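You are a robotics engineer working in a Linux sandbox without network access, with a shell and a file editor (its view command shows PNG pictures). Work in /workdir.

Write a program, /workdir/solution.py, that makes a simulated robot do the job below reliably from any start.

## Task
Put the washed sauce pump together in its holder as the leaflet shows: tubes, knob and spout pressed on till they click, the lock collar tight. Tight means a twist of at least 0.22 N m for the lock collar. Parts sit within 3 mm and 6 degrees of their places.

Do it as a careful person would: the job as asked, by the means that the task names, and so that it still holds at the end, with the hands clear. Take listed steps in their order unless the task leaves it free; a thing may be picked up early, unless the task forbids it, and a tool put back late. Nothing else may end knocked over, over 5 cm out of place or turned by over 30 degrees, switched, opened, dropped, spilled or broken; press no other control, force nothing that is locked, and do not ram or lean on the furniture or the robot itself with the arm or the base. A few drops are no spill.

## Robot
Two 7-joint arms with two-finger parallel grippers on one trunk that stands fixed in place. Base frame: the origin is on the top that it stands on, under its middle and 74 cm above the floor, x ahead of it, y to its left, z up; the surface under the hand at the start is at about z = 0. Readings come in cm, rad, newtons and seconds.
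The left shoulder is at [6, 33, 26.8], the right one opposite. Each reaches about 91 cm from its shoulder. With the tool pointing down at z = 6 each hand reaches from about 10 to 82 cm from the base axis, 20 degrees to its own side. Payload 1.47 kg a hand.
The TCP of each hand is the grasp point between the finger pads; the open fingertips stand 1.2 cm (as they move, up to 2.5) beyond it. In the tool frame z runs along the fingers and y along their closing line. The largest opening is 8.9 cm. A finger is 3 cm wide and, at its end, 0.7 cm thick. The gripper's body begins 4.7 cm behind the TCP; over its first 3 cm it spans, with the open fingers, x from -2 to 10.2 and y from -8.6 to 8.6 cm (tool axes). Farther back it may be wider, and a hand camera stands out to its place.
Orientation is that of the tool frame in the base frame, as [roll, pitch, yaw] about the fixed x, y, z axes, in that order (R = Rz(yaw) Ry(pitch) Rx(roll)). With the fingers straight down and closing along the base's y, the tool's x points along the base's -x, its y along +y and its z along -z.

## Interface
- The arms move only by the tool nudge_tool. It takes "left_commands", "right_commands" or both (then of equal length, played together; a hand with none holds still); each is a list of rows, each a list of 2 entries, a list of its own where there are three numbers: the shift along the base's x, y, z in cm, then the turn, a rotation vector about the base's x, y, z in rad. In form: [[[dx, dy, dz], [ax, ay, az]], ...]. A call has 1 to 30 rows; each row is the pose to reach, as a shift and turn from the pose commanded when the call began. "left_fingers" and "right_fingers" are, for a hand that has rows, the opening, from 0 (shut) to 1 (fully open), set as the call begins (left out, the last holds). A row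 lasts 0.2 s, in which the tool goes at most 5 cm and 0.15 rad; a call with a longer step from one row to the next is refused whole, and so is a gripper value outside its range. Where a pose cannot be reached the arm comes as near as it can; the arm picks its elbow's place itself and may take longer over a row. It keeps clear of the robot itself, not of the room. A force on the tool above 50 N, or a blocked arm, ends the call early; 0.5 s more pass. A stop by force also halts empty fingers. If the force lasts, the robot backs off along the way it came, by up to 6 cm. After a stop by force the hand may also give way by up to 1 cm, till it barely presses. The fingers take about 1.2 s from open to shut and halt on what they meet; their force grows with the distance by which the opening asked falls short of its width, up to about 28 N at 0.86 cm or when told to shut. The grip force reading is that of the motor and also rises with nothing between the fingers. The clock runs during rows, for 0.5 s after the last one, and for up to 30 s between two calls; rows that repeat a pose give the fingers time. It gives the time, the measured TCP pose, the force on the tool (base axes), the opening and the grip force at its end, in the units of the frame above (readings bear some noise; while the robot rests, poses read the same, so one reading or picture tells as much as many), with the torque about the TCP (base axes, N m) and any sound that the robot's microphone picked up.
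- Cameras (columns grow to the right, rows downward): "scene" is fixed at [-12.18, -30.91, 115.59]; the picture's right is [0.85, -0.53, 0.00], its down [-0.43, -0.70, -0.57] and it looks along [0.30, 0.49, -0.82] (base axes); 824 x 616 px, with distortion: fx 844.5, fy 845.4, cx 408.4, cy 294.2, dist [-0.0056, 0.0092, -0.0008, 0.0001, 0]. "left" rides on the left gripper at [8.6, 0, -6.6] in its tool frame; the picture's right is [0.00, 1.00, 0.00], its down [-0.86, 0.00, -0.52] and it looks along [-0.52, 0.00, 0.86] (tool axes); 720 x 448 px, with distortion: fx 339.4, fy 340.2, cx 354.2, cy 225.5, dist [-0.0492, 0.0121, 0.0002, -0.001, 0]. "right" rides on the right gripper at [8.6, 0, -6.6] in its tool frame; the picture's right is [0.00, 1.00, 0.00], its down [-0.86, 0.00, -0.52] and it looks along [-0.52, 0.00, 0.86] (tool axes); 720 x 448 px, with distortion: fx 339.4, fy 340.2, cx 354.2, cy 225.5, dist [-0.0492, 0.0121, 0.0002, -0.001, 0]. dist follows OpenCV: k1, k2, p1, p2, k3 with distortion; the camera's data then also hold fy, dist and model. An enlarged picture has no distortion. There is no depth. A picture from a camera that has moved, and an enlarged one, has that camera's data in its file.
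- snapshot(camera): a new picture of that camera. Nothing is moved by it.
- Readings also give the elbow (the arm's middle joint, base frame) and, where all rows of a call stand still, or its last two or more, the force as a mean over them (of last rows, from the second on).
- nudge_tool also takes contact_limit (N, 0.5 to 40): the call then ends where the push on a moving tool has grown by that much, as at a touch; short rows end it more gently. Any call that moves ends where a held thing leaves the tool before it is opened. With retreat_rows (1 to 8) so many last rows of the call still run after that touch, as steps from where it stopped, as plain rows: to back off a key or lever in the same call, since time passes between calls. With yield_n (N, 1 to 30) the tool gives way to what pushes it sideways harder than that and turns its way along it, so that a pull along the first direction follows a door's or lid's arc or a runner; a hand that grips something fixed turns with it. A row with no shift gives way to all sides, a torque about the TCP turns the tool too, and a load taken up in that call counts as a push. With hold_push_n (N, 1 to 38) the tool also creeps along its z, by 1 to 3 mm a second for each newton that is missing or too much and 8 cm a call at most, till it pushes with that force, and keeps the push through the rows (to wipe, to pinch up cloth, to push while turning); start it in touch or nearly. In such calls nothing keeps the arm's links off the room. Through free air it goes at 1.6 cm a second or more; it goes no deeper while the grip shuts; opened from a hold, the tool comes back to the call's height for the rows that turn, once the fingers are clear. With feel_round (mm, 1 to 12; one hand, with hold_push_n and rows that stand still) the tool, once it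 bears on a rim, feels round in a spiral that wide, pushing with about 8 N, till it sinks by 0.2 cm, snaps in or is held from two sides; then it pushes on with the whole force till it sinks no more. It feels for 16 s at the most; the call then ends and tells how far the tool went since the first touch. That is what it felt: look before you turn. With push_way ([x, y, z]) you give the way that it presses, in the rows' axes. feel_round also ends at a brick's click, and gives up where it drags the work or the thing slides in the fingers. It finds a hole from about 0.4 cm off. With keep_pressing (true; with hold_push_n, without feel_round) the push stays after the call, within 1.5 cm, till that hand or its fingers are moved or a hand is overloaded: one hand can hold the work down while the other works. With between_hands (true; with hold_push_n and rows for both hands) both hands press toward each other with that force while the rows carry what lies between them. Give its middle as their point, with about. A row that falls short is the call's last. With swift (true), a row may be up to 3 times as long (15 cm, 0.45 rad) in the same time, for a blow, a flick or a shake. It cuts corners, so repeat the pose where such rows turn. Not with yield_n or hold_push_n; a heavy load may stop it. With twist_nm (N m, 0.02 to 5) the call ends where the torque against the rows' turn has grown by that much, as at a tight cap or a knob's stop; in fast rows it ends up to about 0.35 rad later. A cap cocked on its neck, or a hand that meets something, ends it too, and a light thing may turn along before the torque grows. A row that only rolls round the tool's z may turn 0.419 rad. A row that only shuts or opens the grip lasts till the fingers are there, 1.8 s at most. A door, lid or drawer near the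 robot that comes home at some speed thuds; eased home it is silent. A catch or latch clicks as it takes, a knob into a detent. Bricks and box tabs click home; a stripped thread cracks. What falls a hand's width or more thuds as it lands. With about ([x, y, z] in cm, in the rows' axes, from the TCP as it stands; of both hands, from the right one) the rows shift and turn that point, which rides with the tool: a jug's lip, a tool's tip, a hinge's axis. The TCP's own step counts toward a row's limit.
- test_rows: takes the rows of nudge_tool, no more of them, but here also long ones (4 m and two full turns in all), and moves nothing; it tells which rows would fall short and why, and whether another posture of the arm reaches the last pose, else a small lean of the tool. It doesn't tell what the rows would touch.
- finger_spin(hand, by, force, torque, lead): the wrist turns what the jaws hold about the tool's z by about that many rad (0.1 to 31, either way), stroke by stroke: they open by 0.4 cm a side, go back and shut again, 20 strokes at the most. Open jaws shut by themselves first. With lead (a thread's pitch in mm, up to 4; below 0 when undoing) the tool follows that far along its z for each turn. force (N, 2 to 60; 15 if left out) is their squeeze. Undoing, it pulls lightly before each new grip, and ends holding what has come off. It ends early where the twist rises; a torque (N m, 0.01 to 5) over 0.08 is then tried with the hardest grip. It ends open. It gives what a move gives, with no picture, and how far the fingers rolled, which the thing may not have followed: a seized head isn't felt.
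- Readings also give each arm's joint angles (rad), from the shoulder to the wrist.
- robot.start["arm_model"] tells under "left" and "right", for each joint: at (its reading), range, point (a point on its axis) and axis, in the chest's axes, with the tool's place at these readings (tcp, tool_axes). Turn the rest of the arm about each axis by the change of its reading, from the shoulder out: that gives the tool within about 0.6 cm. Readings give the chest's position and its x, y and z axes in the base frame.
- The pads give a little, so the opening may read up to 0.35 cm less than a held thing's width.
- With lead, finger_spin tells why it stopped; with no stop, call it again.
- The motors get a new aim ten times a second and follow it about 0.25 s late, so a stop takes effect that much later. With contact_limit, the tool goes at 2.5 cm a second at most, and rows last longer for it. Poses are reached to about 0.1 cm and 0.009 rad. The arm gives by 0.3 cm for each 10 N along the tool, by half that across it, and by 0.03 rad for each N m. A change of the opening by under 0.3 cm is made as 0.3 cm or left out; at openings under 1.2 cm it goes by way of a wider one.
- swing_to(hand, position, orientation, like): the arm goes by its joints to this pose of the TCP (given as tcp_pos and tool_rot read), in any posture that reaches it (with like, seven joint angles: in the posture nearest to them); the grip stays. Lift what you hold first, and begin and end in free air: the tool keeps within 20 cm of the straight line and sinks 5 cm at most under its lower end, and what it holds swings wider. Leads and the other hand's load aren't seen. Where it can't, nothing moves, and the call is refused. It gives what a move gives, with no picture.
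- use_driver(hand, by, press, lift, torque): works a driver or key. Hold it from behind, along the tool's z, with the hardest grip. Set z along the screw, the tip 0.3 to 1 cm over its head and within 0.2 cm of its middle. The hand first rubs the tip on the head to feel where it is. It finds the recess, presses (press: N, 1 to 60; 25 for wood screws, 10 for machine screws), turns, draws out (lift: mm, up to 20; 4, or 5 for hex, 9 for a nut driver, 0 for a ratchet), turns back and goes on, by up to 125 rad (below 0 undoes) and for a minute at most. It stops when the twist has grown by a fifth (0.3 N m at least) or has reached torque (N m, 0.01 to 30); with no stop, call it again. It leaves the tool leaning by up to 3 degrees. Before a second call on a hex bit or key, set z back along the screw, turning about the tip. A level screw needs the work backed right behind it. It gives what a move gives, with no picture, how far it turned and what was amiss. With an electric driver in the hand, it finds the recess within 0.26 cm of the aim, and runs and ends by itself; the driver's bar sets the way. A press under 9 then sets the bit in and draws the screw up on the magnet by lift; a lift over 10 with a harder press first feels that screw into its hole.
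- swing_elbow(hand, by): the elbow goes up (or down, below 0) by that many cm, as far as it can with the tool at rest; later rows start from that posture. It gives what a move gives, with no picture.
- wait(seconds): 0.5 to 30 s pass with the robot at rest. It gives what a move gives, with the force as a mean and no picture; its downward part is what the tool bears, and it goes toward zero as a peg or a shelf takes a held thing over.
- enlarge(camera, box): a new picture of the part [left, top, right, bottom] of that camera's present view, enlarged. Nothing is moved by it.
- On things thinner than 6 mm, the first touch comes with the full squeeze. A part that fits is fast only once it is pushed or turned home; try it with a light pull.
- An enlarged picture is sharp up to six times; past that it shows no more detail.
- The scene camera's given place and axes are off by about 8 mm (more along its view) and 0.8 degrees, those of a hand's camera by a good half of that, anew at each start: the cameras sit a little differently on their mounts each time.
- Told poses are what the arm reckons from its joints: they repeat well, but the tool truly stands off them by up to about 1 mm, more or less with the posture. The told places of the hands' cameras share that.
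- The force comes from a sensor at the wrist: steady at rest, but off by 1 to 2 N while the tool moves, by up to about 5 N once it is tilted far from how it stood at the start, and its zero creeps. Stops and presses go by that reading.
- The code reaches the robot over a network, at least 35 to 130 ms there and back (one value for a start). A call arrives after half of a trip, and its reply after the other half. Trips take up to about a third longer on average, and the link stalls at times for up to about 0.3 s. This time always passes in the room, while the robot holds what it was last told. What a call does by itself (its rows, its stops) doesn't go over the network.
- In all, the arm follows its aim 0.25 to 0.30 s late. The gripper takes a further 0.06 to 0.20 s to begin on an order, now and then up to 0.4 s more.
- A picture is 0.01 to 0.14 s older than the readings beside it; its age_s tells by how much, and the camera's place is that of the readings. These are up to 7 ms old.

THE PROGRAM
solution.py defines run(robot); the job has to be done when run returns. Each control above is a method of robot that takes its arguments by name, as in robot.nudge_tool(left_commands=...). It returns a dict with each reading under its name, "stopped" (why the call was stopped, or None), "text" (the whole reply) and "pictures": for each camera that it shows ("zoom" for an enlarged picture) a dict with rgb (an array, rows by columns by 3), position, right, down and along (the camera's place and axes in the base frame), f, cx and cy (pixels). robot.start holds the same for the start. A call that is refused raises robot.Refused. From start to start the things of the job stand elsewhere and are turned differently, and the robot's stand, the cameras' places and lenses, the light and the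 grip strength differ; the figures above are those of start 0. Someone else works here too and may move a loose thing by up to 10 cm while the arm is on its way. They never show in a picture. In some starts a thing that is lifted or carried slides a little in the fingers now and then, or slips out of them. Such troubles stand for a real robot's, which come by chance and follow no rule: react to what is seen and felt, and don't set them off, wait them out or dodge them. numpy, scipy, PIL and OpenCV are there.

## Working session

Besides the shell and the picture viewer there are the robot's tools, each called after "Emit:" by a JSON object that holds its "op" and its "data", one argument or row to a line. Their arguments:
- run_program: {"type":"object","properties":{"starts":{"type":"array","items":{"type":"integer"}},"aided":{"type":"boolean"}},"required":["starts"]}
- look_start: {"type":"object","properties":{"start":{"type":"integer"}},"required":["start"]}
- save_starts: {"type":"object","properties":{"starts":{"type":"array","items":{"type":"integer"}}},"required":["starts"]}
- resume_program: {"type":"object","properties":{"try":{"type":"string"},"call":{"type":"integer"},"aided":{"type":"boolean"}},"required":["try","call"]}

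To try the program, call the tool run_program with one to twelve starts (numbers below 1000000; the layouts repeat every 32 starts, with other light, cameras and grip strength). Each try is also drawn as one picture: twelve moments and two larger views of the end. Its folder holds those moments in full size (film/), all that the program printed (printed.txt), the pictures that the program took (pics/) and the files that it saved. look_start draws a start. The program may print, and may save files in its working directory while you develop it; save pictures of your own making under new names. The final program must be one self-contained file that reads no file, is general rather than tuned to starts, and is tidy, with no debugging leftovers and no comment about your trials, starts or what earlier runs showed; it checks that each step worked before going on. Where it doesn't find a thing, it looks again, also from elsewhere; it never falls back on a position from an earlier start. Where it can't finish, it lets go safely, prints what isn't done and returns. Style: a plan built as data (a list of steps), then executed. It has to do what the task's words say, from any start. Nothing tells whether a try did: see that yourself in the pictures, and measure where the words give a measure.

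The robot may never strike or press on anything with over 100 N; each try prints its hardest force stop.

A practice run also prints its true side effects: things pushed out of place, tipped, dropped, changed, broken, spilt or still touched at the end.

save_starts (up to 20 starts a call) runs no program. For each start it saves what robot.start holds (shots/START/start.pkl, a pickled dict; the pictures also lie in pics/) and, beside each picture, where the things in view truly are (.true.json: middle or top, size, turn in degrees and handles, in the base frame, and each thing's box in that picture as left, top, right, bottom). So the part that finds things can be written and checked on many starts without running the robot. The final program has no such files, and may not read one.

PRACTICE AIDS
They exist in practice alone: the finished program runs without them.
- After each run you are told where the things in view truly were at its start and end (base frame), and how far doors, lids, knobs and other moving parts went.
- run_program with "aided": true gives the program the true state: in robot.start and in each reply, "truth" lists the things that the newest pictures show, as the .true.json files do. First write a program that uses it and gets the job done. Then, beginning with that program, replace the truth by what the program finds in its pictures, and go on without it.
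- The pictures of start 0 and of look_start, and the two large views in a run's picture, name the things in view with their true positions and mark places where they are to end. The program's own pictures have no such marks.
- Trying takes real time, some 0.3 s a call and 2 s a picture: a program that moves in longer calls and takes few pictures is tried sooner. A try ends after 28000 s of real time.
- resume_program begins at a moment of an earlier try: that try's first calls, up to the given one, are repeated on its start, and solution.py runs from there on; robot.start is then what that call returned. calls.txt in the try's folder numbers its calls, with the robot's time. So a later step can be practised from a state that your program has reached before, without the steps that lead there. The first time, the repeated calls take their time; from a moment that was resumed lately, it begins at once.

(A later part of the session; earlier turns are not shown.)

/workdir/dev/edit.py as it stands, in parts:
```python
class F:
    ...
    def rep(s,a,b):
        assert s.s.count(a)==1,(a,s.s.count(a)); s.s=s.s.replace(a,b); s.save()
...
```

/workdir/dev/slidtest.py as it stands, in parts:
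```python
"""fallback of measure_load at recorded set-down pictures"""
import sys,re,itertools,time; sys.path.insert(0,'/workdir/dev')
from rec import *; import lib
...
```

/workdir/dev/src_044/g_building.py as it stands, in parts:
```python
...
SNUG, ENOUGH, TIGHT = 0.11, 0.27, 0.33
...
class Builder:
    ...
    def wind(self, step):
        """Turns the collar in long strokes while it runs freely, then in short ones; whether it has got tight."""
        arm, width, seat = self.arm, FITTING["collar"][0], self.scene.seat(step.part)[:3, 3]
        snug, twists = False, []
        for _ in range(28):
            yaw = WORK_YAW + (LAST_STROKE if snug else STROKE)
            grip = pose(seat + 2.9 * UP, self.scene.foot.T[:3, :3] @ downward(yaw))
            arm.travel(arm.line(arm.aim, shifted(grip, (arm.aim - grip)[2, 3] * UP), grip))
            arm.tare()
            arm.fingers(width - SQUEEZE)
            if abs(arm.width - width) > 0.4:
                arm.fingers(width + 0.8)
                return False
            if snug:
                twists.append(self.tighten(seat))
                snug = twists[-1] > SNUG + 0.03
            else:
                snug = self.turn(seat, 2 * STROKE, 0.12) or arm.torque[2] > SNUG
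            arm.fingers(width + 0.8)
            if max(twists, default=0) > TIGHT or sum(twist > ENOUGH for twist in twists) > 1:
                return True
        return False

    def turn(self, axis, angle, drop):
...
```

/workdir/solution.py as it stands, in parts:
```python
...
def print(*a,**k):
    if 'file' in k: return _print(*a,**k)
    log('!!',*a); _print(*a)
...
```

```bash
cd /workdir; cat src/b_shapes.py; head -5 runs/045_start217/calls.txt; ls runs/045_start217
```

```text
# ---------------------------------------------------------------- shapes

EDGE_SPACING = 0.3
MARCH = middles(0, 1, 0.05)[:, None]      # where a ray is sampled on its way through a solid's box


class Lathe:
    """A body of revolution round z, given as rows of (z, outer radius, bore radius)."""

    def __init__(self, rows, colour=None, frame=pose()):
        self.z, self.outer, self.bore = np.array(rows, float).T
        self.z = self.z + 1e-6 * np.arange(len(rows))
        self.colour, self.frame = colour, frame
        reach = self.outer.max()
        self.low, self.high = np.array([-reach, -reach, self.z[0]]), np.array([reach, reach, self.z[-1]])
        loop = np.r_[np.c_[self.outer, self.z], np.c_[self.bore, self.z][::-1]]
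        self.loop = loop[np.linalg.norm(loop - np.roll(loop, 1, 0), axis=1) > 1e-3]

    def depth(self, p):
        """Positive inside the body."""
        r, z = np.hypot(p[..., 0], p[..., 1]), p[..., 2]
        bore = np.interp(z, self.z, self.bore)
        return np.minimum.reduce([np.interp(z, self.z, self.outer) - r, np.where(bore > 0, r - bore, 1),
                                  z - self.z[0], self.z[-1] - z])

    def skin(self, spacing):
        """Points of the surface and their normals."""
        found = []
        for a, b in zip(self.loop, np.roll(self.loop, -1, 0)):
            dr, dz = unit(b - a)
            for r, z in steps(a, b, spacing) if a[0] + b[0] > 0 else ():
                out = circle(r, spacing)
                found.append(np.stack([r * out + z * UP, dz * out - dr * UP], 1))
        return np.concatenate(found)

    def creases(self):
        """Points of the sharp edges: place, tangent and the normals of the two faces."""
        found = []
        for a, (r, z), b in zip(np.roll(self.loop, 1, 0), self.loop, np.roll(self.loop, -1, 0)):
            before, after = unit([r, z] - a), unit(b - [r, z])
            if r > 0 and before @ after < 0.85 and before[0] * after[1] > before[1] * after[0]:
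                out = circle(r, EDGE_SPACING)
                found.append(np.stack([r * out + z * UP, np.cross(UP, out), before[1] * out - before[0] * UP,
                                       after[1] * out - after[0] * UP], 1))
        return found

    def limbs(self):
        """Points of the axis where the wall is a cylinder: place, axis and signed radius."""
        return [(*z * UP, *UP, side * r) for r, r1, z0, z1 in zip(self.outer, self.outer[1:], self.z, self.z[1:])
                if r == r1 and z1 - z0 > 0.5 for z in middles(z0, z1, EDGE_SPACING) for side in (-1, 1)]


class Ball(Lathe):
    def __init__(self, radius, colour):
        angle = np.linspace(0, np.pi, 13)
        super().__init__(np.c_[radius * (1 - np.cos(angle)), radius * np.sin(angle).round(6), 0 * angle], colour)
        self.radius = radius

    def limbs(self):
        return [(*self.radius * UP, *way, self.radius) for way in circle(self.radius, EDGE_SPACING / 2)]


class Block:
    """A box between two corners, with round holes (x, radius) along z."""

    def __init__(self, low, high, colour=None, frame=pose(), holes=()):
        self.low, self.high = np.minimum(low, high).astype(float), np.maximum(low, high).astype(float)
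        self.colour, self.frame, self.holes = colour, frame, holes

    def depth(self, p):
        walls = [np.hypot(p[..., 0] - x, p[..., 1]) - r for x, r in self.holes]
        return np.minimum.reduce([-largest(np.maximum(self.low - p, p - self.high))] + walls)

    def skin(self, spacing):
        found = []
        for k, (side, corner) in itertools.product(range(3), ((-1, self.low), (1, self.high))):
            marks = [[corner[k]] if j == k else steps(self.low[j], self.high[j], spacing) for j in range(3)]
            p = np.stack(np.meshgrid(*marks), -1).reshape(-1, 3)
            found.append(np.stack([p, 0 * p + side * np.eye(3)[k]], 1)[self.depth(p) > -1e-6])
        return np.concatenate(found)

    def creases(self):
        found, axes, ends = [], np.eye(3), {-1: self.low, 1: self.high}
        for (i, j, k), a, b in itertools.product(((0, 1, 2), (1, 2, 0), (2, 0, 1)), ends, ends):
            along = middles(self.low[k], self.high[k], max(1.5 * EDGE_SPACING, (self.high - self.low)[k] / 40))
            p = ends[a][i] * axes[i] + ends[b][j] * axes[j] + np.outer(along, axes[k])
            found.append(np.stack(np.broadcast_arrays(p, axes[k], a * axes[i], b * axes[j]), 1))
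        for (x, r), side in itertools.product(self.holes, ends):
            out = circle(r, EDGE_SPACING)
            p = r * out + [x, 0, ends[side][2]]
            found.append(np.stack(np.broadcast_arrays(p, np.cross(UP, out), -out, side * UP), 1))
        return found

    def limbs(self):
        return []


class Shape:
    """A rigid thing made of solids."""

    def __init__(self, *solids):
        self.solids, self.skins = solids, {}
        creases, limbs = [np.zeros((0, 4, 3))], [np.zeros((0, 7))]
        for solid in solids:
            R, p = solid.frame[:3, :3], solid.frame[:3, 3]
            creases += [crease @ R.T + np.outer([1, 0, 0, 0], p) for crease in solid.creases()]
            limb = np.reshape(solid.limbs(), (-1, 7))
            limbs.append(np.c_[limb[:, :3] @ R.T + p, limb[:, 3:6] @ R.T, limb[:, 6]])
        self.creases, self.limbs = (RANDOM.permutation(np.concatenate(found)).astype(np.float32)
                                    for found in (creases, limbs))
        self.edge_count = len(self.creases) + len(self.limbs)
        self.paints = [(s.colour, RANDOM.choice(apply(s.frame, s.skin(0.3)[:, 0]), 18).astype(np.float32))
                       for s in solids if s.colour]
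        self.middle = (self.skin(1.0).min(0) + self.skin(1.0).max(0)) / 2
        self.reach = np.linalg.norm(self.skin(1.0) - self.middle, axis=1).max()

    def skin(self, spacing):
        """Points of the surface."""
        if spacing not in self.skins:
            self.skins[spacing] = np.concatenate([apply(s.frame, s.skin(spacing)[:, 0]) for s in self.solids])
        return self.skins[spacing]

    def depth(self, p):
        return np.max([s.depth(local(s.frame, p)) for s in self.solids], 0)

    def outline(self, eye, count=np.inf):
        """So many edge points as seen from eyes (n, 3): places, tangents and whether they face the eye."""
        share = min(1, count / self.edge_count)
        crease, limb = (points[:round(share * len(points))] for points in (self.creases, self.limbs))
        faces = [eye @ crease[:, k].T - np.sum(crease[:, 0] * crease[:, k], 1) for k in (2, 3)]
        sight = eye[:, None] - limb[:, :3]
        across = np.cross(limb[:, 3:6], sight)
        apart = np.sqrt(np.einsum("ijk,ijk->ij", across, across))[..., None] + 1e-6
        across, sight = across / apart, unit(sight)
        rim = limb[:, :3] + limb[:, 6:] * across * (1 + np.minimum(0.5 * (limb[:, 6:] / apart) ** 2, 0.03))
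        places = np.concatenate([np.broadcast_to(crease[:, 0], (len(eye), len(crease), 3)), rim], 1)
        tangents = np.concatenate([np.broadcast_to(crease[:, 1], (len(eye), len(crease), 3)),
                                   np.cross(sight, across)], 1)
        return places, tangents, np.c_[np.maximum(*faces) > 0, np.ones(rim.shape[:2], bool)]

    def trace(self, eye, rays, limit=np.inf):
        """How many of their lengths rays from the eye go until they meet this shape."""
        met = np.full(len(rays), np.inf)
        for solid in self.solids:
            start, ways = local(solid.frame, eye), rays @ solid.frame[:3, :3] + 1e-9
            a, b = (solid.low - start) / ways, (solid.high - start) / ways
            enter, leave = largest(np.minimum(a, b)).clip(0), -largest(-np.maximum(a, b)).clip(-limit)
            hit = np.flatnonzero(leave > enter)
            if len(hit):
                along = enter[hit] + MARCH * (leave - enter)[hit]
                inside = solid.depth(start + along[..., None] * ways[hit]) > 0.025
                met[hit] = np.minimum(met[hit], np.where(inside, along, np.inf).min(0))
        return met


def post(x, y, rows, colour=None):
    return Lathe(rows, colour, pose((x, y, 0)))


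def rod(start, end, radius, colour=None):
    way = np.subtract(end, start)
    return Lathe([(0, radius, 0), (np.linalg.norm(way), radius, 0)], colour,
                 pose(start, rotation(tipping(UP, unit(way)))))


# A part's frame lies in the middle of its lower end, with z up as it is built in.  The
# station's frame lies on the table under the foot's middle, with y toward the rack.
BIG, SMALL = (0.0, 2.0), (0.0, -3.0)
RACK = 0.8         # the height of the rack's top
LEAFLET_FACE = pose(axes=rotation([0, np.radians(20), 0]))
SHAPES = {
    "ball": Shape(Ball(0.65, "red")),
    "barrel": Shape(Lathe([(0, 1.8, 1.5), (7.7, 1.8, 1.5), (7.7, 2.2, 1.5), (7.9, 2.2, 1.5), (7.9, 1.8, 1.5),
                           (9.9, 1.8, 1.5)], "steel")),
    "tube": Shape(Lathe([(0, 1.4, 1.15), (2.0, 1.4, 1.15), (2.5, 0.8, 0.6), (7.6, 0.8, 0.6), (7.6, 1.2, 0.6),
                         (7.9, 1.2, 0.6), (7.9, 0.8, 0.6), (12, 0.8, 0.6)], "steel")),
    "spring": Shape(Lathe([(0, 1.2, 1.03), (4.5, 1.2, 1.03)], "coil")),
    "plunger": Shape(Lathe([(0, 1.0, 0), (0.2, 1.45, 0), (1.2, 1.45, 0)], "yellow"),
                     Lathe([(1.2, 0.5, 0), (9.85, 0.5, 0), (10, 0.36, 0)], "steel")),
    "cover": Shape(Block((-6, -2.8, 0), (6, 2.8, 0.8), "black", holes=((-2, 1.88), (3, 0.88)))),
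    "collar": Shape(Lathe([(0, 2.3, 1.85), (1.3, 2.3, 1.85), (1.3, 2.3, 0.6), (1.7, 2.3, 0.6)], "steel")),
    "ring": Shape(Lathe([(0, 1.3, 0.64), (1.2, 1.3, 0.64)], "green")),
    "knob": Shape(Lathe([(0, 1.1, 0.5), (1.6, 1.1, 0.5), (1.6, 1.9, 0), (2.5, 1.9, 0), (2.74, 1.3, 0),
                         (2.9, 0, 0)], "red")),
    "spout": Shape(Lathe([(0, 1.4, 0.85), (1.5, 1.4, 0.85), (1.5, 1.4, 0), (2.78, 1.4, 0), (3.1, 1.1, 0)], "black"),
                   rod((1.4, 0, 2.2), (5.7, 0, 2.2), 0.45, "steel"), rod((5.7, 0, 2.2), (6.7, 0, 1.05), 0.45, "steel")),
    "foot": Shape(Block((-2.47, -4.93, 0.4), (2.47, 4.93, 2.5)),
                  post(*BIG, [(2.6, 1.44, 0.83), (3.98, 1.44, 0.83), (4.1, 1.33, 0.83)]),
                  post(*SMALL, [(2.6, 1.09, 0.83), (3.98, 1.09, 0.83), (4.1, 0.97, 0.83)])),
    "station": Shape(Block((-4.05, -7.05, 0), (4.05, 7.05, 0.4), "blue"),
                     Block((-3.05, -5.55, 0.4), (3.05, 5.55, 1.8), "blue"),
                     Block((-7.5, 12.5, 0), (17.5, 27.5, 0.8), "blue"),
                     post(6.5, 16, [(0.8, 1.9, 1.55), (2.3, 1.9, 1.55)]),
                     post(6.5, 24, [(0.8, 0.65, 0), (2.3, 0.65, 0)]),
                     post(14.5, 16, [(0.8, 1.1, 0), (2.3, 1.1, 0)]), post(14.5, 24, [(0.8, 1.1, 0), (2.3, 1.1, 0)]),
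                     Block((9.6, 4, 0), (16.4, 5, 1.3)), Block((9.6, -5, 0), (16.4, -4, 1.3)),
                     Block((12.1, -4, 0), (13.9, 4, 0.25))),
    "plates": Shape(Block((-4.04, -7.05, 0), (4.04, 7.05, 0.2), "blue"),
                    Block((-7.5, 12.5, 0), (17.5, 27.5, 0.66), "blue")),
    "neighbour": Shape(Block((-9, -52, 0), (19, -40, 3.2))),
    "base": Shape(Lathe([(0, 6.3, 0), (1.2, 6.3, 0), (1.2, 4.7, 0), (14, 4.7, 0)])),
    "berth": Shape(Lathe([(0, 7.7, 0), (14, 7.7, 0)])),     # the room round an arm's base that the arms do not enter
    "leaflet": Shape(Block((0, -21, 0), (0.1, 21, 28.2), frame=LEAFLET_FACE),
                     Block((0, -21, 0), (0.1, 21, 28.2), frame=pose((19.3, 0, 0), LEAFLET_FACE[:3, :3].T))),
    "mast": Shape(Lathe([(0, 5, 0), (9, 5, 0)]), Block((-10, -2.7, 9), (8.2, 2.7, 11.5))),
}


@dataclass(eq=False)
class Thing:
    """Something on the table: its kind and its pose."""
    kind: str
    T: np.ndarray

    @property
    def shape(self):
        return SHAPES[self.kind]

    @property
    def middle(self):
        return self.T[:3, :3] @ self.shape.middle + self.T[:3, 3]

    def points(self, spacing):
        return apply(self.T, self.shape.skin(spacing))

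    def trace(self, eye, rays, limit=np.inf):
        way, met = self.middle - eye, np.full(len(rays), np.inf)
        near = way @ way - (rays @ way) ** 2 / np.einsum("ij,ij->i", rays, rays) < self.shape.reach ** 2
        if near.any():
            met[near] = self.shape.trace(local(self.T, eye), rays[near] @ self.T[:3, :3], limit)
        return met


class Relief:
    """The heights of things as seen from above."""
    CELL, LOW, SIZE = 0.1, np.array([-16.0, -64.0]), (1024, 1536)

    def __init__(self, things):
        points = np.concatenate([thing.points(0.14) for thing in things] + [np.zeros((1, 3))])
        self.maps = {0: np.zeros(self.SIZE, np.float32)}
        np.maximum.at(self.maps[0], self.cells(points, self.CELL, self.SIZE), points[:, 2].astype(np.float32))

    def cells(self, points, cell, size):
        return tuple(((points[..., k] - self.LOW[k]) / cell).astype(int).clip(0, size[k] - 1) for k in (0, 1))

    def top(self, points, radius):
        """The greatest height within about that radius of the points."""
        pool = 2 ** max(0, int(np.log2(radius / self.CELL / 2.5)))
        if radius not in self.maps:
            coarse = cv2.dilate(self.maps[0], np.ones((pool, pool)), anchor=(0, 0))[::pool, ::pool]
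            width = 1 + 2 * round(radius / self.CELL / pool)
            self.maps[radius] = cv2.dilate(coarse, cv2.getStructuringElement(cv2.MORPH_ELLIPSE, (width, width)))
        return self.maps[radius][self.cells(points, self.CELL * pool, self.maps[radius].shape)]

    def distance(self, points):
        """How far points are from the nearest thing, as seen from above."""
        free = cv2.dilate(self.maps[0], np.ones((3, 3))) == 0
        distances = cv2.distanceTransform(free.astype(np.uint8), cv2.DIST_L2, 3)
        return self.CELL * distances[self.cells(points, self.CELL, self.SIZE)]

    def gap(self, points, radius):
        """The least height of each set of points (..., m, 3) over what lies within the radius."""
        return (points[..., 2] - self.top(points, radius)).min(-1)
1 0.2 s snapshot
2 0.3 s snapshot
3 0.5 s snapshot
4 2.2 s test_rows
5 3.6 s nudge_tool
calls.txt
film
film.png
log.txt
pics
printed.txt
replies.pkl
solution.py
states.pkl
```

```bash
cd /workdir; cat > /tmp/ed.py <<'EOF'
import sys; sys.path.insert(0,'/workdir/dev')
from edit import F
f=F('g_building.py')
f.rep('''            if max(twists, default=0) > TIGHT or sum(twist > ENOUGH for twist in twists) > 1:
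                return True
''','''            if max(twists, default=0) > TIGHT or sum(twist > ENOUGH for twist in twists) > 1:
                print(f"{step}: tight at a twist of {max(twists):.2f} N m")
                return True
''')
EOF
python /tmp/ed.py; rm -rf dev/src_046; cp -r src dev/src_046; cat src/[a-z]_*.py > solution.py; python -m py_compile solution.py; wc solution.py; grep -n "truth\|open(\|pickle\|DEV" solution.py; tail -12 solution.py
```

```text
  2438  15338 124831 solution.py
    Step("knob", "press_on", onto=(("plunger", 1.15),), home=0.7),
    Step("spout", "press_on", onto=(("tube", 1.35),), home=0.8, peek=(0, 3.5, 0)),
    Step("spout", "swivel"),
]


def run(robot):
    builder, troubles = Builder(robot), Counter()
    while (left := [step for step in PLAN if not builder.has_done(step)]) and troubles[left[0]] < TRIES:
        troubles[left[0]] += not builder.carry_out(left[0])
    builder.withdraw()
    print("not done: " + ", ".join(map(str, left)) if left else "the pump is put together")
```

Emit:
{"op": "run_program", "data": {
  "starts": [224,225,226,227,228,230,231,232,233,234]
}}

```text
start 224: the program ran to its end; ended at 1219 s after 826 calls; force stops 0; side effects: none; picture: runs/046_start224/film.png
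truly, at the start (base frame, cm): valve ball middle [22.4, 33.7, 0.7], turned 94.0 degrees; valve ball middle [42.6, 39.8, 0.7], turned 24.0 degrees; return spring middle [45.6, 34.1, 2.3], turned 35.0 degrees; plunger middle [33.8, 58.1, 5.8], turned 161.0 degrees; pump cover middle [28.1, 3.6, 0.4], turned -93.0 degrees; portion ring middle [22.5, 17.2, 0.6], turned -104.0 degrees; pump barrel middle [18.1, 58.8, 2.1], turned 114.0 degrees; outlet tube middle [44.5, 47.5, 6.8], turned -90.0 degrees; lock collar middle [43.2, 18.9, 0.9], turned -96.0 degrees; red knob middle [28.8, 15.5, 1.5], turned -171.0 degrees; swivel spout middle [45.6, 3.6, 1.6], turned 8.0 degrees; valve foot middle [30.0, 31.5, 2.3], turned -90.0 degrees; grey wash jet middle [45.0, -11.5, 1.8], turned -90.0 degrees; brass rinse nozzle middle [40.0, -11.5, 1.8], turned -90.0 degrees; sauce pump leaflet middle [61.4, 31.5, 13.3], turned -90.0 degrees; grey wash jet middle [35.0, -11.5, 1.8], turned -90.0 degrees
truly, at the end (base frame, cm): plunger middle [30.0, 33.5, 13.6], turned -74.0 degrees; pump cover middle [30.0, 31.5, 10.9], turned -91.0 degrees; portion ring middle [30.0, 33.5, 14.8], turned -137.0 degrees; portion ring middle [30.0, 33.5, 13.6], turned -15.0 degrees; pump barrel middle [30.1, 33.5, 7.6], turned 147.0 degrees; outlet tube middle [30.0, 28.5, 8.6], turned 90.0 degrees; lock collar middle [30.1, 33.5, 12.2], turned 123.0 degrees; red knob middle [30.0, 33.5, 18.9], turned -80.0 degrees; swivel spout middle [30.0, 25.7, 14.8], turned -90.0 degrees; valve foot middle [30.0, 31.5, 2.3], turned -91.0 degrees; sauce pump leaflet middle [61.4, 31.5, 13.3], turned -90.0 degrees
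lay ready (ring 2): the fingers did not shut on the ring
slide on (plunger): it is not seen on its place
slide on (plunger): the plunger left the fingers
screw on (collar): tight at a twist of 0.39 N m
the pump is put together

start 225: the program ran to its end; ended at 984 s after 705 calls; force stops 0; side effects: sp barrel on the floor; picture: runs/046_start225/film.png
truly, at the start (base frame, cm): valve ball middle [26.5, 51.8, 1.7], turned -127.0 degrees; valve ball middle [43.0, 57.6, 1.5], turned -3.0 degrees; return spring middle [10.7, 60.1, 2.3], turned 20.0 degrees; plunger middle [16.2, 57.9, 5.0], turned -7.0 degrees; pump cover middle [17.8, 39.8, 0.4], turned -178.0 degrees; portion ring middle [25.1, 19.2, 0.6], turned 45.0 degrees; portion ring middle [19.3, 18.3, 0.6], turned -164.0 degrees; pump barrel middle [27.0, 62.1, 2.8], turned 116.0 degrees; outlet tube middle [44.5, 52.5, 6.8], turned -90.0 degrees; lock collar middle [32.8, 4.0, 0.9], turned 71.0 degrees; red knob middle [32.6, 22.9, 1.5], turned 160.0 degrees; swivel spout middle [46.1, 42.6, 1.6], turned 127.0 degrees; brass rinse nozzle middle [40.0, -6.5, 1.8], turned -90.0 degrees; grey wash jet middle [35.0, -6.5, 1.8], turned -90.0 degrees; grey wash jet middle [45.0, -6.5, 1.8], turned -90.0 degrees; brass rinse nozzle middle [30.0, -6.5, 1.8], turned -90.0 degrees
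truly, at the end (base frame, cm): valve ball middle [30.0, 33.5, 3.3], turned -163.0 degrees; valve ball middle [30.0, 38.5, 3.3], turned 178.0 degrees; return spring middle [10.7, 60.1, 2.3], turned 20.0 degrees; plunger middle [16.2, 57.9, 5.0], turned -7.0 degrees; pump cover middle [40.5, 16.0, 0.4], turned 53.0 degrees; portion ring middle [25.1, 19.2, 0.6], turned 45.0 degrees; portion ring middle [19.3, 18.3, 0.6], turned -164.0 degrees; outlet tube middle [44.5, 52.5, 6.8], turned -90.0 degrees; lock collar middle [32.8, 4.0, 0.9], turned 71.0 degrees; red knob middle [32.6, 22.9, 1.5], turned 160.0 degrees; swivel spout middle [46.1, 42.6, 1.6], turned 127.0 degrees; sauce pump leaflet middle [61.4, 36.5, 13.3], turned -90.0 degrees; valve foot middle [30.0, 36.5, 2.3], turned -90.0 degrees
lay ready (barrel): the barrel left the fingers
lay ready (barrel): the barrel was not found
lay ready (barrel): the barrel was not found
lay ready (barrel): the barrel is not where it was
lay ready (barrel): the barrel is not where it was
lay ready (barrel): the fingers did not shut on the barrel
lay ready (barrel): the barrel is not where it was
lay ready (barrel): the barrel is not where it was
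not done: lay ready (barrel), lay ready (plunger), lay ready (spring), lay ready (tube), lay ready (collar), lay ready (ring 1), lay ready (ring 2), lay ready (knob), lay ready (spout), press on (barrel), press on (tube), drop in (spring), slide on (plunger), bridge (cover), screw on (collar), slide on (ring 1), slide on (ring 2), press on (knob), press on (spout), swivel (spout)

start 226: the program ran to its end; ended at 1010 s after 666 calls; force stops 0; side effects: none; picture: runs/046_start226/film.png
truly, at the start (base frame, cm): valve ball middle [40.6, 40.1, 0.7], turned -103.0 degrees; valve ball middle [33.4, 36.7, 0.7], turned 96.0 degrees; return spring middle [33.3, 11.1, 2.3], turned 109.0 degrees; plunger middle [26.7, -14.3, 5.0], turned -43.0 degrees; pump cover middle [41.9, 8.1, 1.4], turned 90.0 degrees; portion ring middle [30.6, -4.3, 0.6], turned 156.0 degrees; portion ring middle [40.7, -4.1, 0.6], turned 95.0 degrees; pump barrel middle [20.4, 31.8, 2.8], turned 92.0 degrees; outlet tube middle [39.5, 22.5, 6.8], turned -90.0 degrees; lock collar middle [14.4, 12.8, 0.9], turned 95.0 degrees; red knob middle [22.9, -5.1, 1.5], turned 126.0 degrees; swivel spout middle [14.7, -14.6, 1.6], turned -26.0 degrees; sauce pump leaflet middle [56.4, 6.5, 13.3], turned -90.0 degrees; valve foot middle [25.0, 6.5, 2.3], turned -90.0 degrees; grey wash jet middle [40.0, -36.5, 1.8], turned -90.0 degrees
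truly, at the end (base frame, cm): plunger middle [25.0, 8.4, 13.6], turned -45.0 degrees; pump cover middle [24.9, 6.5, 10.9], turned -91.0 degrees; portion ring middle [25.0, 8.5, 13.6], turned 156.0 degrees; portion ring middle [25.0, 8.5, 14.8], turned -161.0 degrees; pump barrel middle [25.0, 8.5, 7.6], turned -58.0 degrees; outlet tube middle [25.0, 3.5, 8.6], turned 90.0 degrees; lock collar middle [25.0, 8.5, 12.2], turned -178.0 degrees; red knob middle [25.0, 8.4, 18.9], turned 90.0 degrees; swivel spout middle [25.0, 0.7, 14.8], turned -90.0 degrees; valve foot middle [25.0, 6.5, 2.3], turned -90.0 degrees; sauce pump leaflet middle [56.4, 6.5, 13.3], turned -90.0 degrees; wide wash arm middle [18.5, -65.5, 1.2], turned -90.0 degrees
lay ready (cover): the cover is not where it was
screw on (collar): tight at a twist of 0.36 N m
the pump is put together

start 227: the program ran to its end; ended at 1035 s after 693 calls; force stops 1, the hardest at 50 N; side effects: none; picture: runs/046_start227/film.png
truly, at the start (base frame, cm): valve ball middle [54.9, 57.9, 0.7], turned -142.0 degrees; valve ball middle [30.6, 57.4, 1.5], turned -40.0 degrees; return spring middle [29.4, 18.8, 2.3], turned 61.0 degrees; plunger middle [15.8, 58.7, 5.0], turned 77.0 degrees; pump cover middle [40.2, 35.4, 1.6], turned 125.0 degrees; portion ring middle [9.9, 11.4, 0.6], turned -38.0 degrees; pump barrel middle [42.4, 59.4, 2.5], turned 41.0 degrees; outlet tube middle [44.5, 47.5, 6.8], turned -90.0 degrees; lock collar middle [20.2, 34.2, 0.9], turned -137.0 degrees; red knob middle [34.0, 10.6, 1.5], turned 125.0 degrees; swivel spout middle [25.3, 11.7, 1.6], turned 15.0 degrees; brass rinse nozzle middle [40.0, -11.5, 1.8], turned -90.0 degrees; grey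 wash jet middle [35.0, -11.5, 1.8], turned -90.0 degrees; grey wash jet middle [45.0, -11.5, 1.8], turned -90.0 degrees; brass rinse nozzle middle [30.0, -11.5, 1.8], turned -90.0 degrees; grey wash jet middle [40.0, -16.5, 1.8], turned -90.0 degrees
truly, at the end (base frame, cm): plunger middle [30.0, 33.6, 13.6], turned 167.0 degrees; pump cover middle [30.1, 31.6, 10.9], turned -93.0 degrees; portion ring middle [30.0, 33.6, 14.8], turned -22.0 degrees; portion ring middle [30.0, 33.6, 13.6], turned 137.0 degrees; pump barrel middle [30.0, 33.5, 7.6], turned 101.0 degrees; outlet tube middle [30.0, 28.5, 8.6], turned 9.0 degrees; lock collar middle [30.0, 33.5, 12.2], turned 8.0 degrees; red knob middle [30.0, 33.6, 18.9], turned 106.0 degrees; swivel spout middle [30.0, 25.7, 14.8], turned -90.0 degrees; valve foot middle [30.0, 31.5, 2.3], turned -91.0 degrees; sauce pump leaflet middle [60.7, 31.0, 13.3], turned -89.0 degrees
press on (barrel): the barrel left the fingers
press on (tube): the tube does not sit in the fingers as it should
screw on (collar): tight at a twist of 0.44 N m
the pump is put together

start 228: the program ran to its end; ended at 1661 s after 1163 calls; force stops 0; side effects: none; picture: runs/046_start228/film.png
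truly, at the start (base frame, cm): valve ball middle [32.8, 57.0, 1.5], turned 153.0 degrees; valve ball middle [20.2, 15.6, 0.7], turned 179.0 degrees; return spring middle [16.8, 56.0, 2.3], turned -2.0 degrees; plunger middle [37.0, 56.0, 5.8], turned 14.0 degrees; pump cover middle [42.0, 33.3, 1.5], turned 132.0 degrees; portion ring middle [43.8, 45.7, 0.6], turned 12.0 degrees; portion ring middle [20.6, 37.3, 0.6], turned 112.0 degrees; pump barrel middle [22.1, 67.7, 2.1], turned 21.0 degrees; outlet tube middle [44.5, 52.5, 6.8], turned -90.0 degrees; lock collar middle [43.4, 13.6, 0.9], turned 63.0 degrees; red knob middle [14.6, 40.4, 1.5], turned 77.0 degrees; swivel spout middle [9.9, 22.6, 1.6], turned 49.0 degrees; grey wash jet middle [45.0, -6.5, 1.8], turned -90.0 degrees; brass rinse nozzle middle [40.0, -6.5, 1.8], turned -90.0 degrees; brass rinse nozzle middle [45.0, -11.5, 1.8], turned -90.0 degrees; grey wash jet middle [35.0, -6.5, 1.8], turned -90.0 degrees
truly, at the end (base frame, cm): plunger middle [30.1, 38.5, 13.6], turned 97.0 degrees; pump cover middle [30.0, 36.5, 10.9], turned -92.0 degrees; portion ring middle [30.1, 38.5, 14.8], turned -165.0 degrees; portion ring middle [30.1, 38.5, 13.6], turned -177.0 degrees; pump barrel middle [30.1, 38.5, 7.6], turned 3.0 degrees; outlet tube middle [30.0, 33.5, 8.6], turned 90.0 degrees; lock collar middle [30.1, 38.5, 12.2], turned -113.0 degrees; red knob middle [30.1, 38.5, 18.9], turned 130.0 degrees; swivel spout middle [30.0, 30.7, 14.8], turned -90.0 degrees; valve foot middle [30.0, 36.5, 2.3], turned -91.0 degrees; sauce pump leaflet middle [60.1, 36.3, 13.3], turned -90.0 degrees
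press on (barrel): the barrel left the fingers
slide on (plunger): the plunger left the fingers
slide on (plunger): the plunger left the fingers
screw on (collar): the collar left the fingers
screw on (collar): tight at a twist of 0.40 N m
slide on (ring 1): the ring left the fingers
slide on (ring 2): the fingers did not reach the ring
press on (spout): the spout left the fingers
the pump is put together

start 230: the program ran to its end; ended at 941 s after 587 calls; force stops 0; side effects: none; picture: runs/046_start230/film.png
truly, at the start (base frame, cm): valve ball middle [46.2, 40.3, 0.7], turned 52.0 degrees; valve ball middle [17.7, 41.8, 0.7], turned 119.0 degrees; return spring middle [16.0, 61.0, 2.3], turned 33.0 degrees; plunger middle [17.1, 34.8, 5.0], turned 72.0 degrees; pump cover middle [42.1, 22.4, 1.1], turned -148.0 degrees; portion ring middle [26.0, 9.2, 0.6], turned -93.0 degrees; portion ring middle [36.1, 33.9, 0.6], turned 104.0 degrees; pump barrel middle [33.2, 53.7, 2.9], turned -89.0 degrees; outlet tube middle [44.5, 47.5, 6.8], turned -90.0 degrees; lock collar middle [30.8, 16.8, 0.9], turned 64.0 degrees; red knob middle [22.0, 15.6, 1.5], turned 36.0 degrees; swivel spout middle [40.4, 11.0, 1.6], turned 123.0 degrees; brass rinse nozzle middle [40.0, -11.5, 1.8], turned -90.0 degrees; grey wash jet middle [35.0, -11.5, 1.8], turned -90.0 degrees; grey wash jet middle [45.0, -11.5, 1.8], turned -90.0 degrees; brass rinse nozzle middle [30.0, -11.5, 1.8], turned -90.0 degrees
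truly, at the end (base frame, cm): plunger middle [30.0, 33.5, 13.6], turned 139.0 degrees; pump cover middle [30.0, 31.5, 10.9], turned -92.0 degrees; portion ring middle [30.0, 33.5, 13.6], turned 87.0 degrees; portion ring middle [30.1, 33.6, 14.8], turned 162.0 degrees; pump barrel middle [30.0, 33.5, 7.6], turned 31.0 degrees; outlet tube middle [30.0, 28.5, 8.6], turned 120.0 degrees; lock collar middle [30.0, 33.5, 12.2], turned -75.0 degrees; red knob middle [30.0, 33.5, 18.9], turned -160.0 degrees; swivel spout middle [30.0, 25.7, 14.8], turned -90.0 degrees; valve foot middle [30.0, 31.5, 2.3], turned -91.0 degrees; sauce pump leaflet middle [61.5, 33.1, 13.3], turned -91.0 degrees
screw on (collar): tight at a twist of 0.36 N m
the pump is put together

start 231: the program ran to its end; ended at 950 s after 616 calls; force stops 0; side effects: none; picture: runs/046_start231/film.png
truly, at the start (base frame, cm): valve ball middle [24.6, 21.0, 1.5], turned 113.0 degrees; valve ball middle [40.1, 11.4, 0.7], turned 51.0 degrees; return spring middle [46.2, 34.4, 2.3], turned -142.0 degrees; plunger middle [14.2, 8.8, 5.0], turned -80.0 degrees; pump cover middle [41.4, -1.9, 1.5], turned 153.0 degrees; portion ring middle [31.0, -32.8, 0.6], turned 39.0 degrees; portion ring middle [16.0, 1.8, 0.6], turned -78.0 degrees; pump barrel middle [40.3, 26.2, 2.8], turned 101.0 degrees; outlet tube middle [44.5, 17.5, 6.8], turned -90.0 degrees; lock collar middle [25.1, -9.7, 0.9], turned 100.0 degrees; red knob middle [35.2, -13.7, 1.5], turned -34.0 degrees; swivel spout middle [44.1, -22.3, 1.6], turned -88.0 degrees; valve foot middle [30.0, 1.5, 2.3], turned -90.0 degrees; sauce pump leaflet middle [61.4, 1.5, 13.3], turned -90.0 degrees; brass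 rinse nozzle middle [40.0, -41.5, 1.8], turned -90.0 degrees; grey wash jet middle [35.0, -41.5, 1.8], turned -90.0 degrees
truly, at the end (base frame, cm): plunger middle [30.1, 3.5, 13.6], turned 115.0 degrees; pump cover middle [30.0, 1.4, 10.9], turned -93.0 degrees; portion ring middle [30.1, 3.5, 14.8], turned -50.0 degrees; portion ring middle [30.1, 3.5, 13.6], turned 133.0 degrees; pump barrel middle [30.1, 3.5, 7.6], turned -144.0 degrees; outlet tube middle [30.0, -1.5, 8.6], turned 165.0 degrees; lock collar middle [30.1, 3.5, 12.2], turned 149.0 degrees; swivel spout middle [30.0, -4.3, 14.8], turned -90.0 degrees; valve foot middle [30.0, 1.5, 2.3], turned -91.0 degrees; sauce pump leaflet middle [61.4, 1.5, 13.3], turned -90.0 degrees; wide wash arm middle [23.5, -70.5, 1.2], turned -90.0 degrees
lay ready (collar): the fingers did not shut on the collar
screw on (collar): tight at a twist of 0.45 N m
the pump is put together

start 232: the program ran to its end; ended at 918 s after 597 calls; force stops 0; side effects: none; picture: runs/046_start232/film.png
truly, at the start (base frame, cm): valve ball middle [22.7, 24.6, 0.7], turned -62.0 degrees; valve ball middle [17.4, 42.8, 0.7], turned 144.0 degrees; return spring middle [51.8, 61.9, 2.3], turned -7.0 degrees; plunger middle [30.7, 47.7, 5.8], turned 117.0 degrees; pump cover middle [36.6, 19.1, 1.4], turned -9.0 degrees; portion ring middle [38.3, 20.7, 0.6], turned -166.0 degrees; portion ring middle [20.0, 31.2, 0.6], turned 18.0 degrees; pump barrel middle [39.0, 55.9, 2.9], turned -78.0 degrees; outlet tube middle [44.5, 47.5, 6.8], turned -90.0 degrees; lock collar middle [18.6, 18.3, 0.9], turned 155.0 degrees; red knob middle [23.6, 2.6, 1.5], turned 108.0 degrees; swivel spout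 middle [32.0, 2.2, 1.6], turned 3.0 degrees; grey wash jet middle [45.0, -11.5, 1.8], turned -90.0 degrees; brass rinse nozzle middle [40.0, -11.5, 1.8], turned -90.0 degrees; sauce pump leaflet middle [58.8, 30.0, 13.3], turned -92.0 degrees; brass rinse nozzle middle [45.0, -16.5, 1.8], turned -90.0 degrees
truly, at the end (base frame, cm): plunger middle [30.1, 33.5, 13.6], turned 101.0 degrees; pump cover middle [30.0, 31.5, 10.9], turned -93.0 degrees; portion ring middle [30.1, 33.6, 14.8], turned 179.0 degrees; portion ring middle [30.1, 33.5, 13.6], turned -142.0 degrees; pump barrel middle [30.1, 33.5, 7.6], turned 80.0 degrees; outlet tube middle [30.0, 28.5, 8.6], turned -105.0 degrees; lock collar middle [30.1, 33.5, 12.2], turned -75.0 degrees; red knob middle [30.1, 33.5, 18.9], turned 63.0 degrees; swivel spout middle [30.0, 25.7, 14.8], turned -90.0 degrees; valve foot middle [30.0, 31.5, 2.3], turned -91.0 degrees; sauce pump leaflet middle [58.8, 30.0, 13.3], turned -92.0 degrees
screw on (collar): tight at a twist of 0.38 N m
the pump is put together

start 233: the program ran to its end; ended at 1443 s after 1000 calls; force stops 0; side effects: none; picture: runs/046_start233/film.png
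truly, at the start (base frame, cm): valve ball middle [45.8, 38.9, 0.7], turned -43.0 degrees; valve ball middle [18.5, 28.5, 0.7], turned -21.0 degrees; plunger middle [38.4, 38.2, 5.0], turned -173.0 degrees; pump cover middle [40.9, 27.2, 1.6], turned -43.0 degrees; portion ring middle [38.8, 17.1, 0.6], turned 35.0 degrees; portion ring middle [23.5, 25.6, 0.6], turned 155.0 degrees; pump barrel middle [22.0, 35.3, 2.0], turned -131.0 degrees; outlet tube middle [44.5, 47.5, 6.8], turned -90.0 degrees; lock collar middle [10.2, 14.1, 0.9], turned 101.0 degrees; red knob middle [27.6, 12.5, 1.5], turned 29.0 degrees; swivel spout middle [32.6, 3.2, 1.6], turned -57.0 degrees; grey wash jet middle [45.0, -11.5, 1.8], turned -90.0 degrees; brass rinse nozzle middle [40.0, -11.5, 1.8], turned -90.0 degrees; grey wash jet middle [35.0, -11.5, 1.8], turned -90.0 degrees; brass rinse nozzle middle [45.0, -16.5, 1.8], turned -90.0 degrees; grey wash jet middle [40.0, -16.5, 1.8], turned -90.0 degrees
truly, at the end (base frame, cm): plunger middle [30.1, 33.4, 13.6], turned 6.0 degrees; pump cover middle [30.0, 31.4, 10.9], turned -92.0 degrees; portion ring middle [30.1, 33.4, 13.6], turned -54.0 degrees; portion ring middle [30.1, 33.4, 14.8], turned 41.0 degrees; pump barrel middle [30.1, 33.5, 7.6], turned -51.0 degrees; outlet tube middle [30.0, 28.5, 8.6], turned 84.0 degrees; lock collar middle [30.1, 33.5, 12.2], turned 90.0 degrees; red knob middle [30.1, 33.4, 18.9], turned 121.0 degrees; swivel spout middle [30.0, 25.7, 14.8], turned -90.0 degrees; valve foot middle [30.0, 31.4, 2.3], turned -91.0 degrees; sauce pump leaflet middle [61.4, 31.5, 13.3], turned -90.0 degrees
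lay ready (cover): the cover left the fingers
lay ready (collar): the collar is not where it was
press on (barrel): the barrel left the fingers
press on (barrel): the barrel is not where it was
screw on (collar): tight at a twist of 0.36 N m
slide on (ring 2): the ring left the fingers
the pump is put together

start 234: the program ran to its end; ended at 1190 s after 822 calls; force stops 1, the hardest at 50 N; side effects: none; picture: runs/046_start234/film.png
truly, at the start (base frame, cm): valve ball middle [39.7, 22.0, 1.5], turned 139.0 degrees; valve ball middle [43.8, -8.5, 0.7], turned -86.0 degrees; return spring middle [23.9, 20.7, 3.1], turned -35.0 degrees; plunger middle [38.5, -0.5, 5.0], turned 49.0 degrees; pump cover middle [35.3, 11.7, 1.1], turned 11.0 degrees; portion ring middle [43.0, -23.2, 0.6], turned -111.0 degrees; portion ring middle [17.7, -13.6, 0.6], turned -28.0 degrees; pump barrel middle [21.9, 3.8, 2.1], turned -60.0 degrees; outlet tube middle [44.5, 17.5, 6.8], turned -90.0 degrees; lock collar middle [28.1, -27.5, 0.9], turned 52.0 degrees; red knob middle [25.1, -14.3, 1.5], turned 4.0 degrees; swivel spout middle [33.6, -14.7, 1.6], turned -86.0 degrees; grey wash jet middle [45.0, -41.5, 1.8], turned -90.0 degrees; brass rinse nozzle middle [40.0, -41.5, 1.8], turned -90.0 degrees; grey wash jet middle [35.0, -41.5, 1.8], turned -90.0 degrees; brass rinse nozzle middle [45.0, -46.5, 1.8], turned -90.0 degrees
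truly, at the end (base frame, cm): plunger middle [30.1, 3.4, 13.6], turned 17.0 degrees; pump cover middle [30.1, 1.5, 10.9], turned -93.0 degrees; portion ring middle [30.1, 3.4, 14.8], turned 70.0 degrees; portion ring middle [30.0, 3.4, 13.6], turned -16.0 degrees; pump barrel middle [30.0, 3.5, 7.6], turned 73.0 degrees; outlet tube middle [30.0, -1.6, 8.6], turned 89.0 degrees; lock collar middle [30.1, 3.5, 12.2], turned -46.0 degrees; red knob middle [30.1, 3.4, 18.9], turned 5.0 degrees; swivel spout middle [30.0, -4.3, 14.8], turned -90.0 degrees; valve foot middle [30.0, 1.4, 2.3], turned -91.0 degrees; sauce pump leaflet middle [60.6, 2.4, 13.3], turned -89.0 degrees; wide wash arm middle [23.5, -70.5, 1.2], turned -90.0 degrees
lay ready (cover): the cover left the fingers
screw on (collar): tight at a twist of 0.37 N m
slide on (ring 1): the ring left the fingers
slide on (ring 2): the fingers did not shut on the ring
the pump is put together
```

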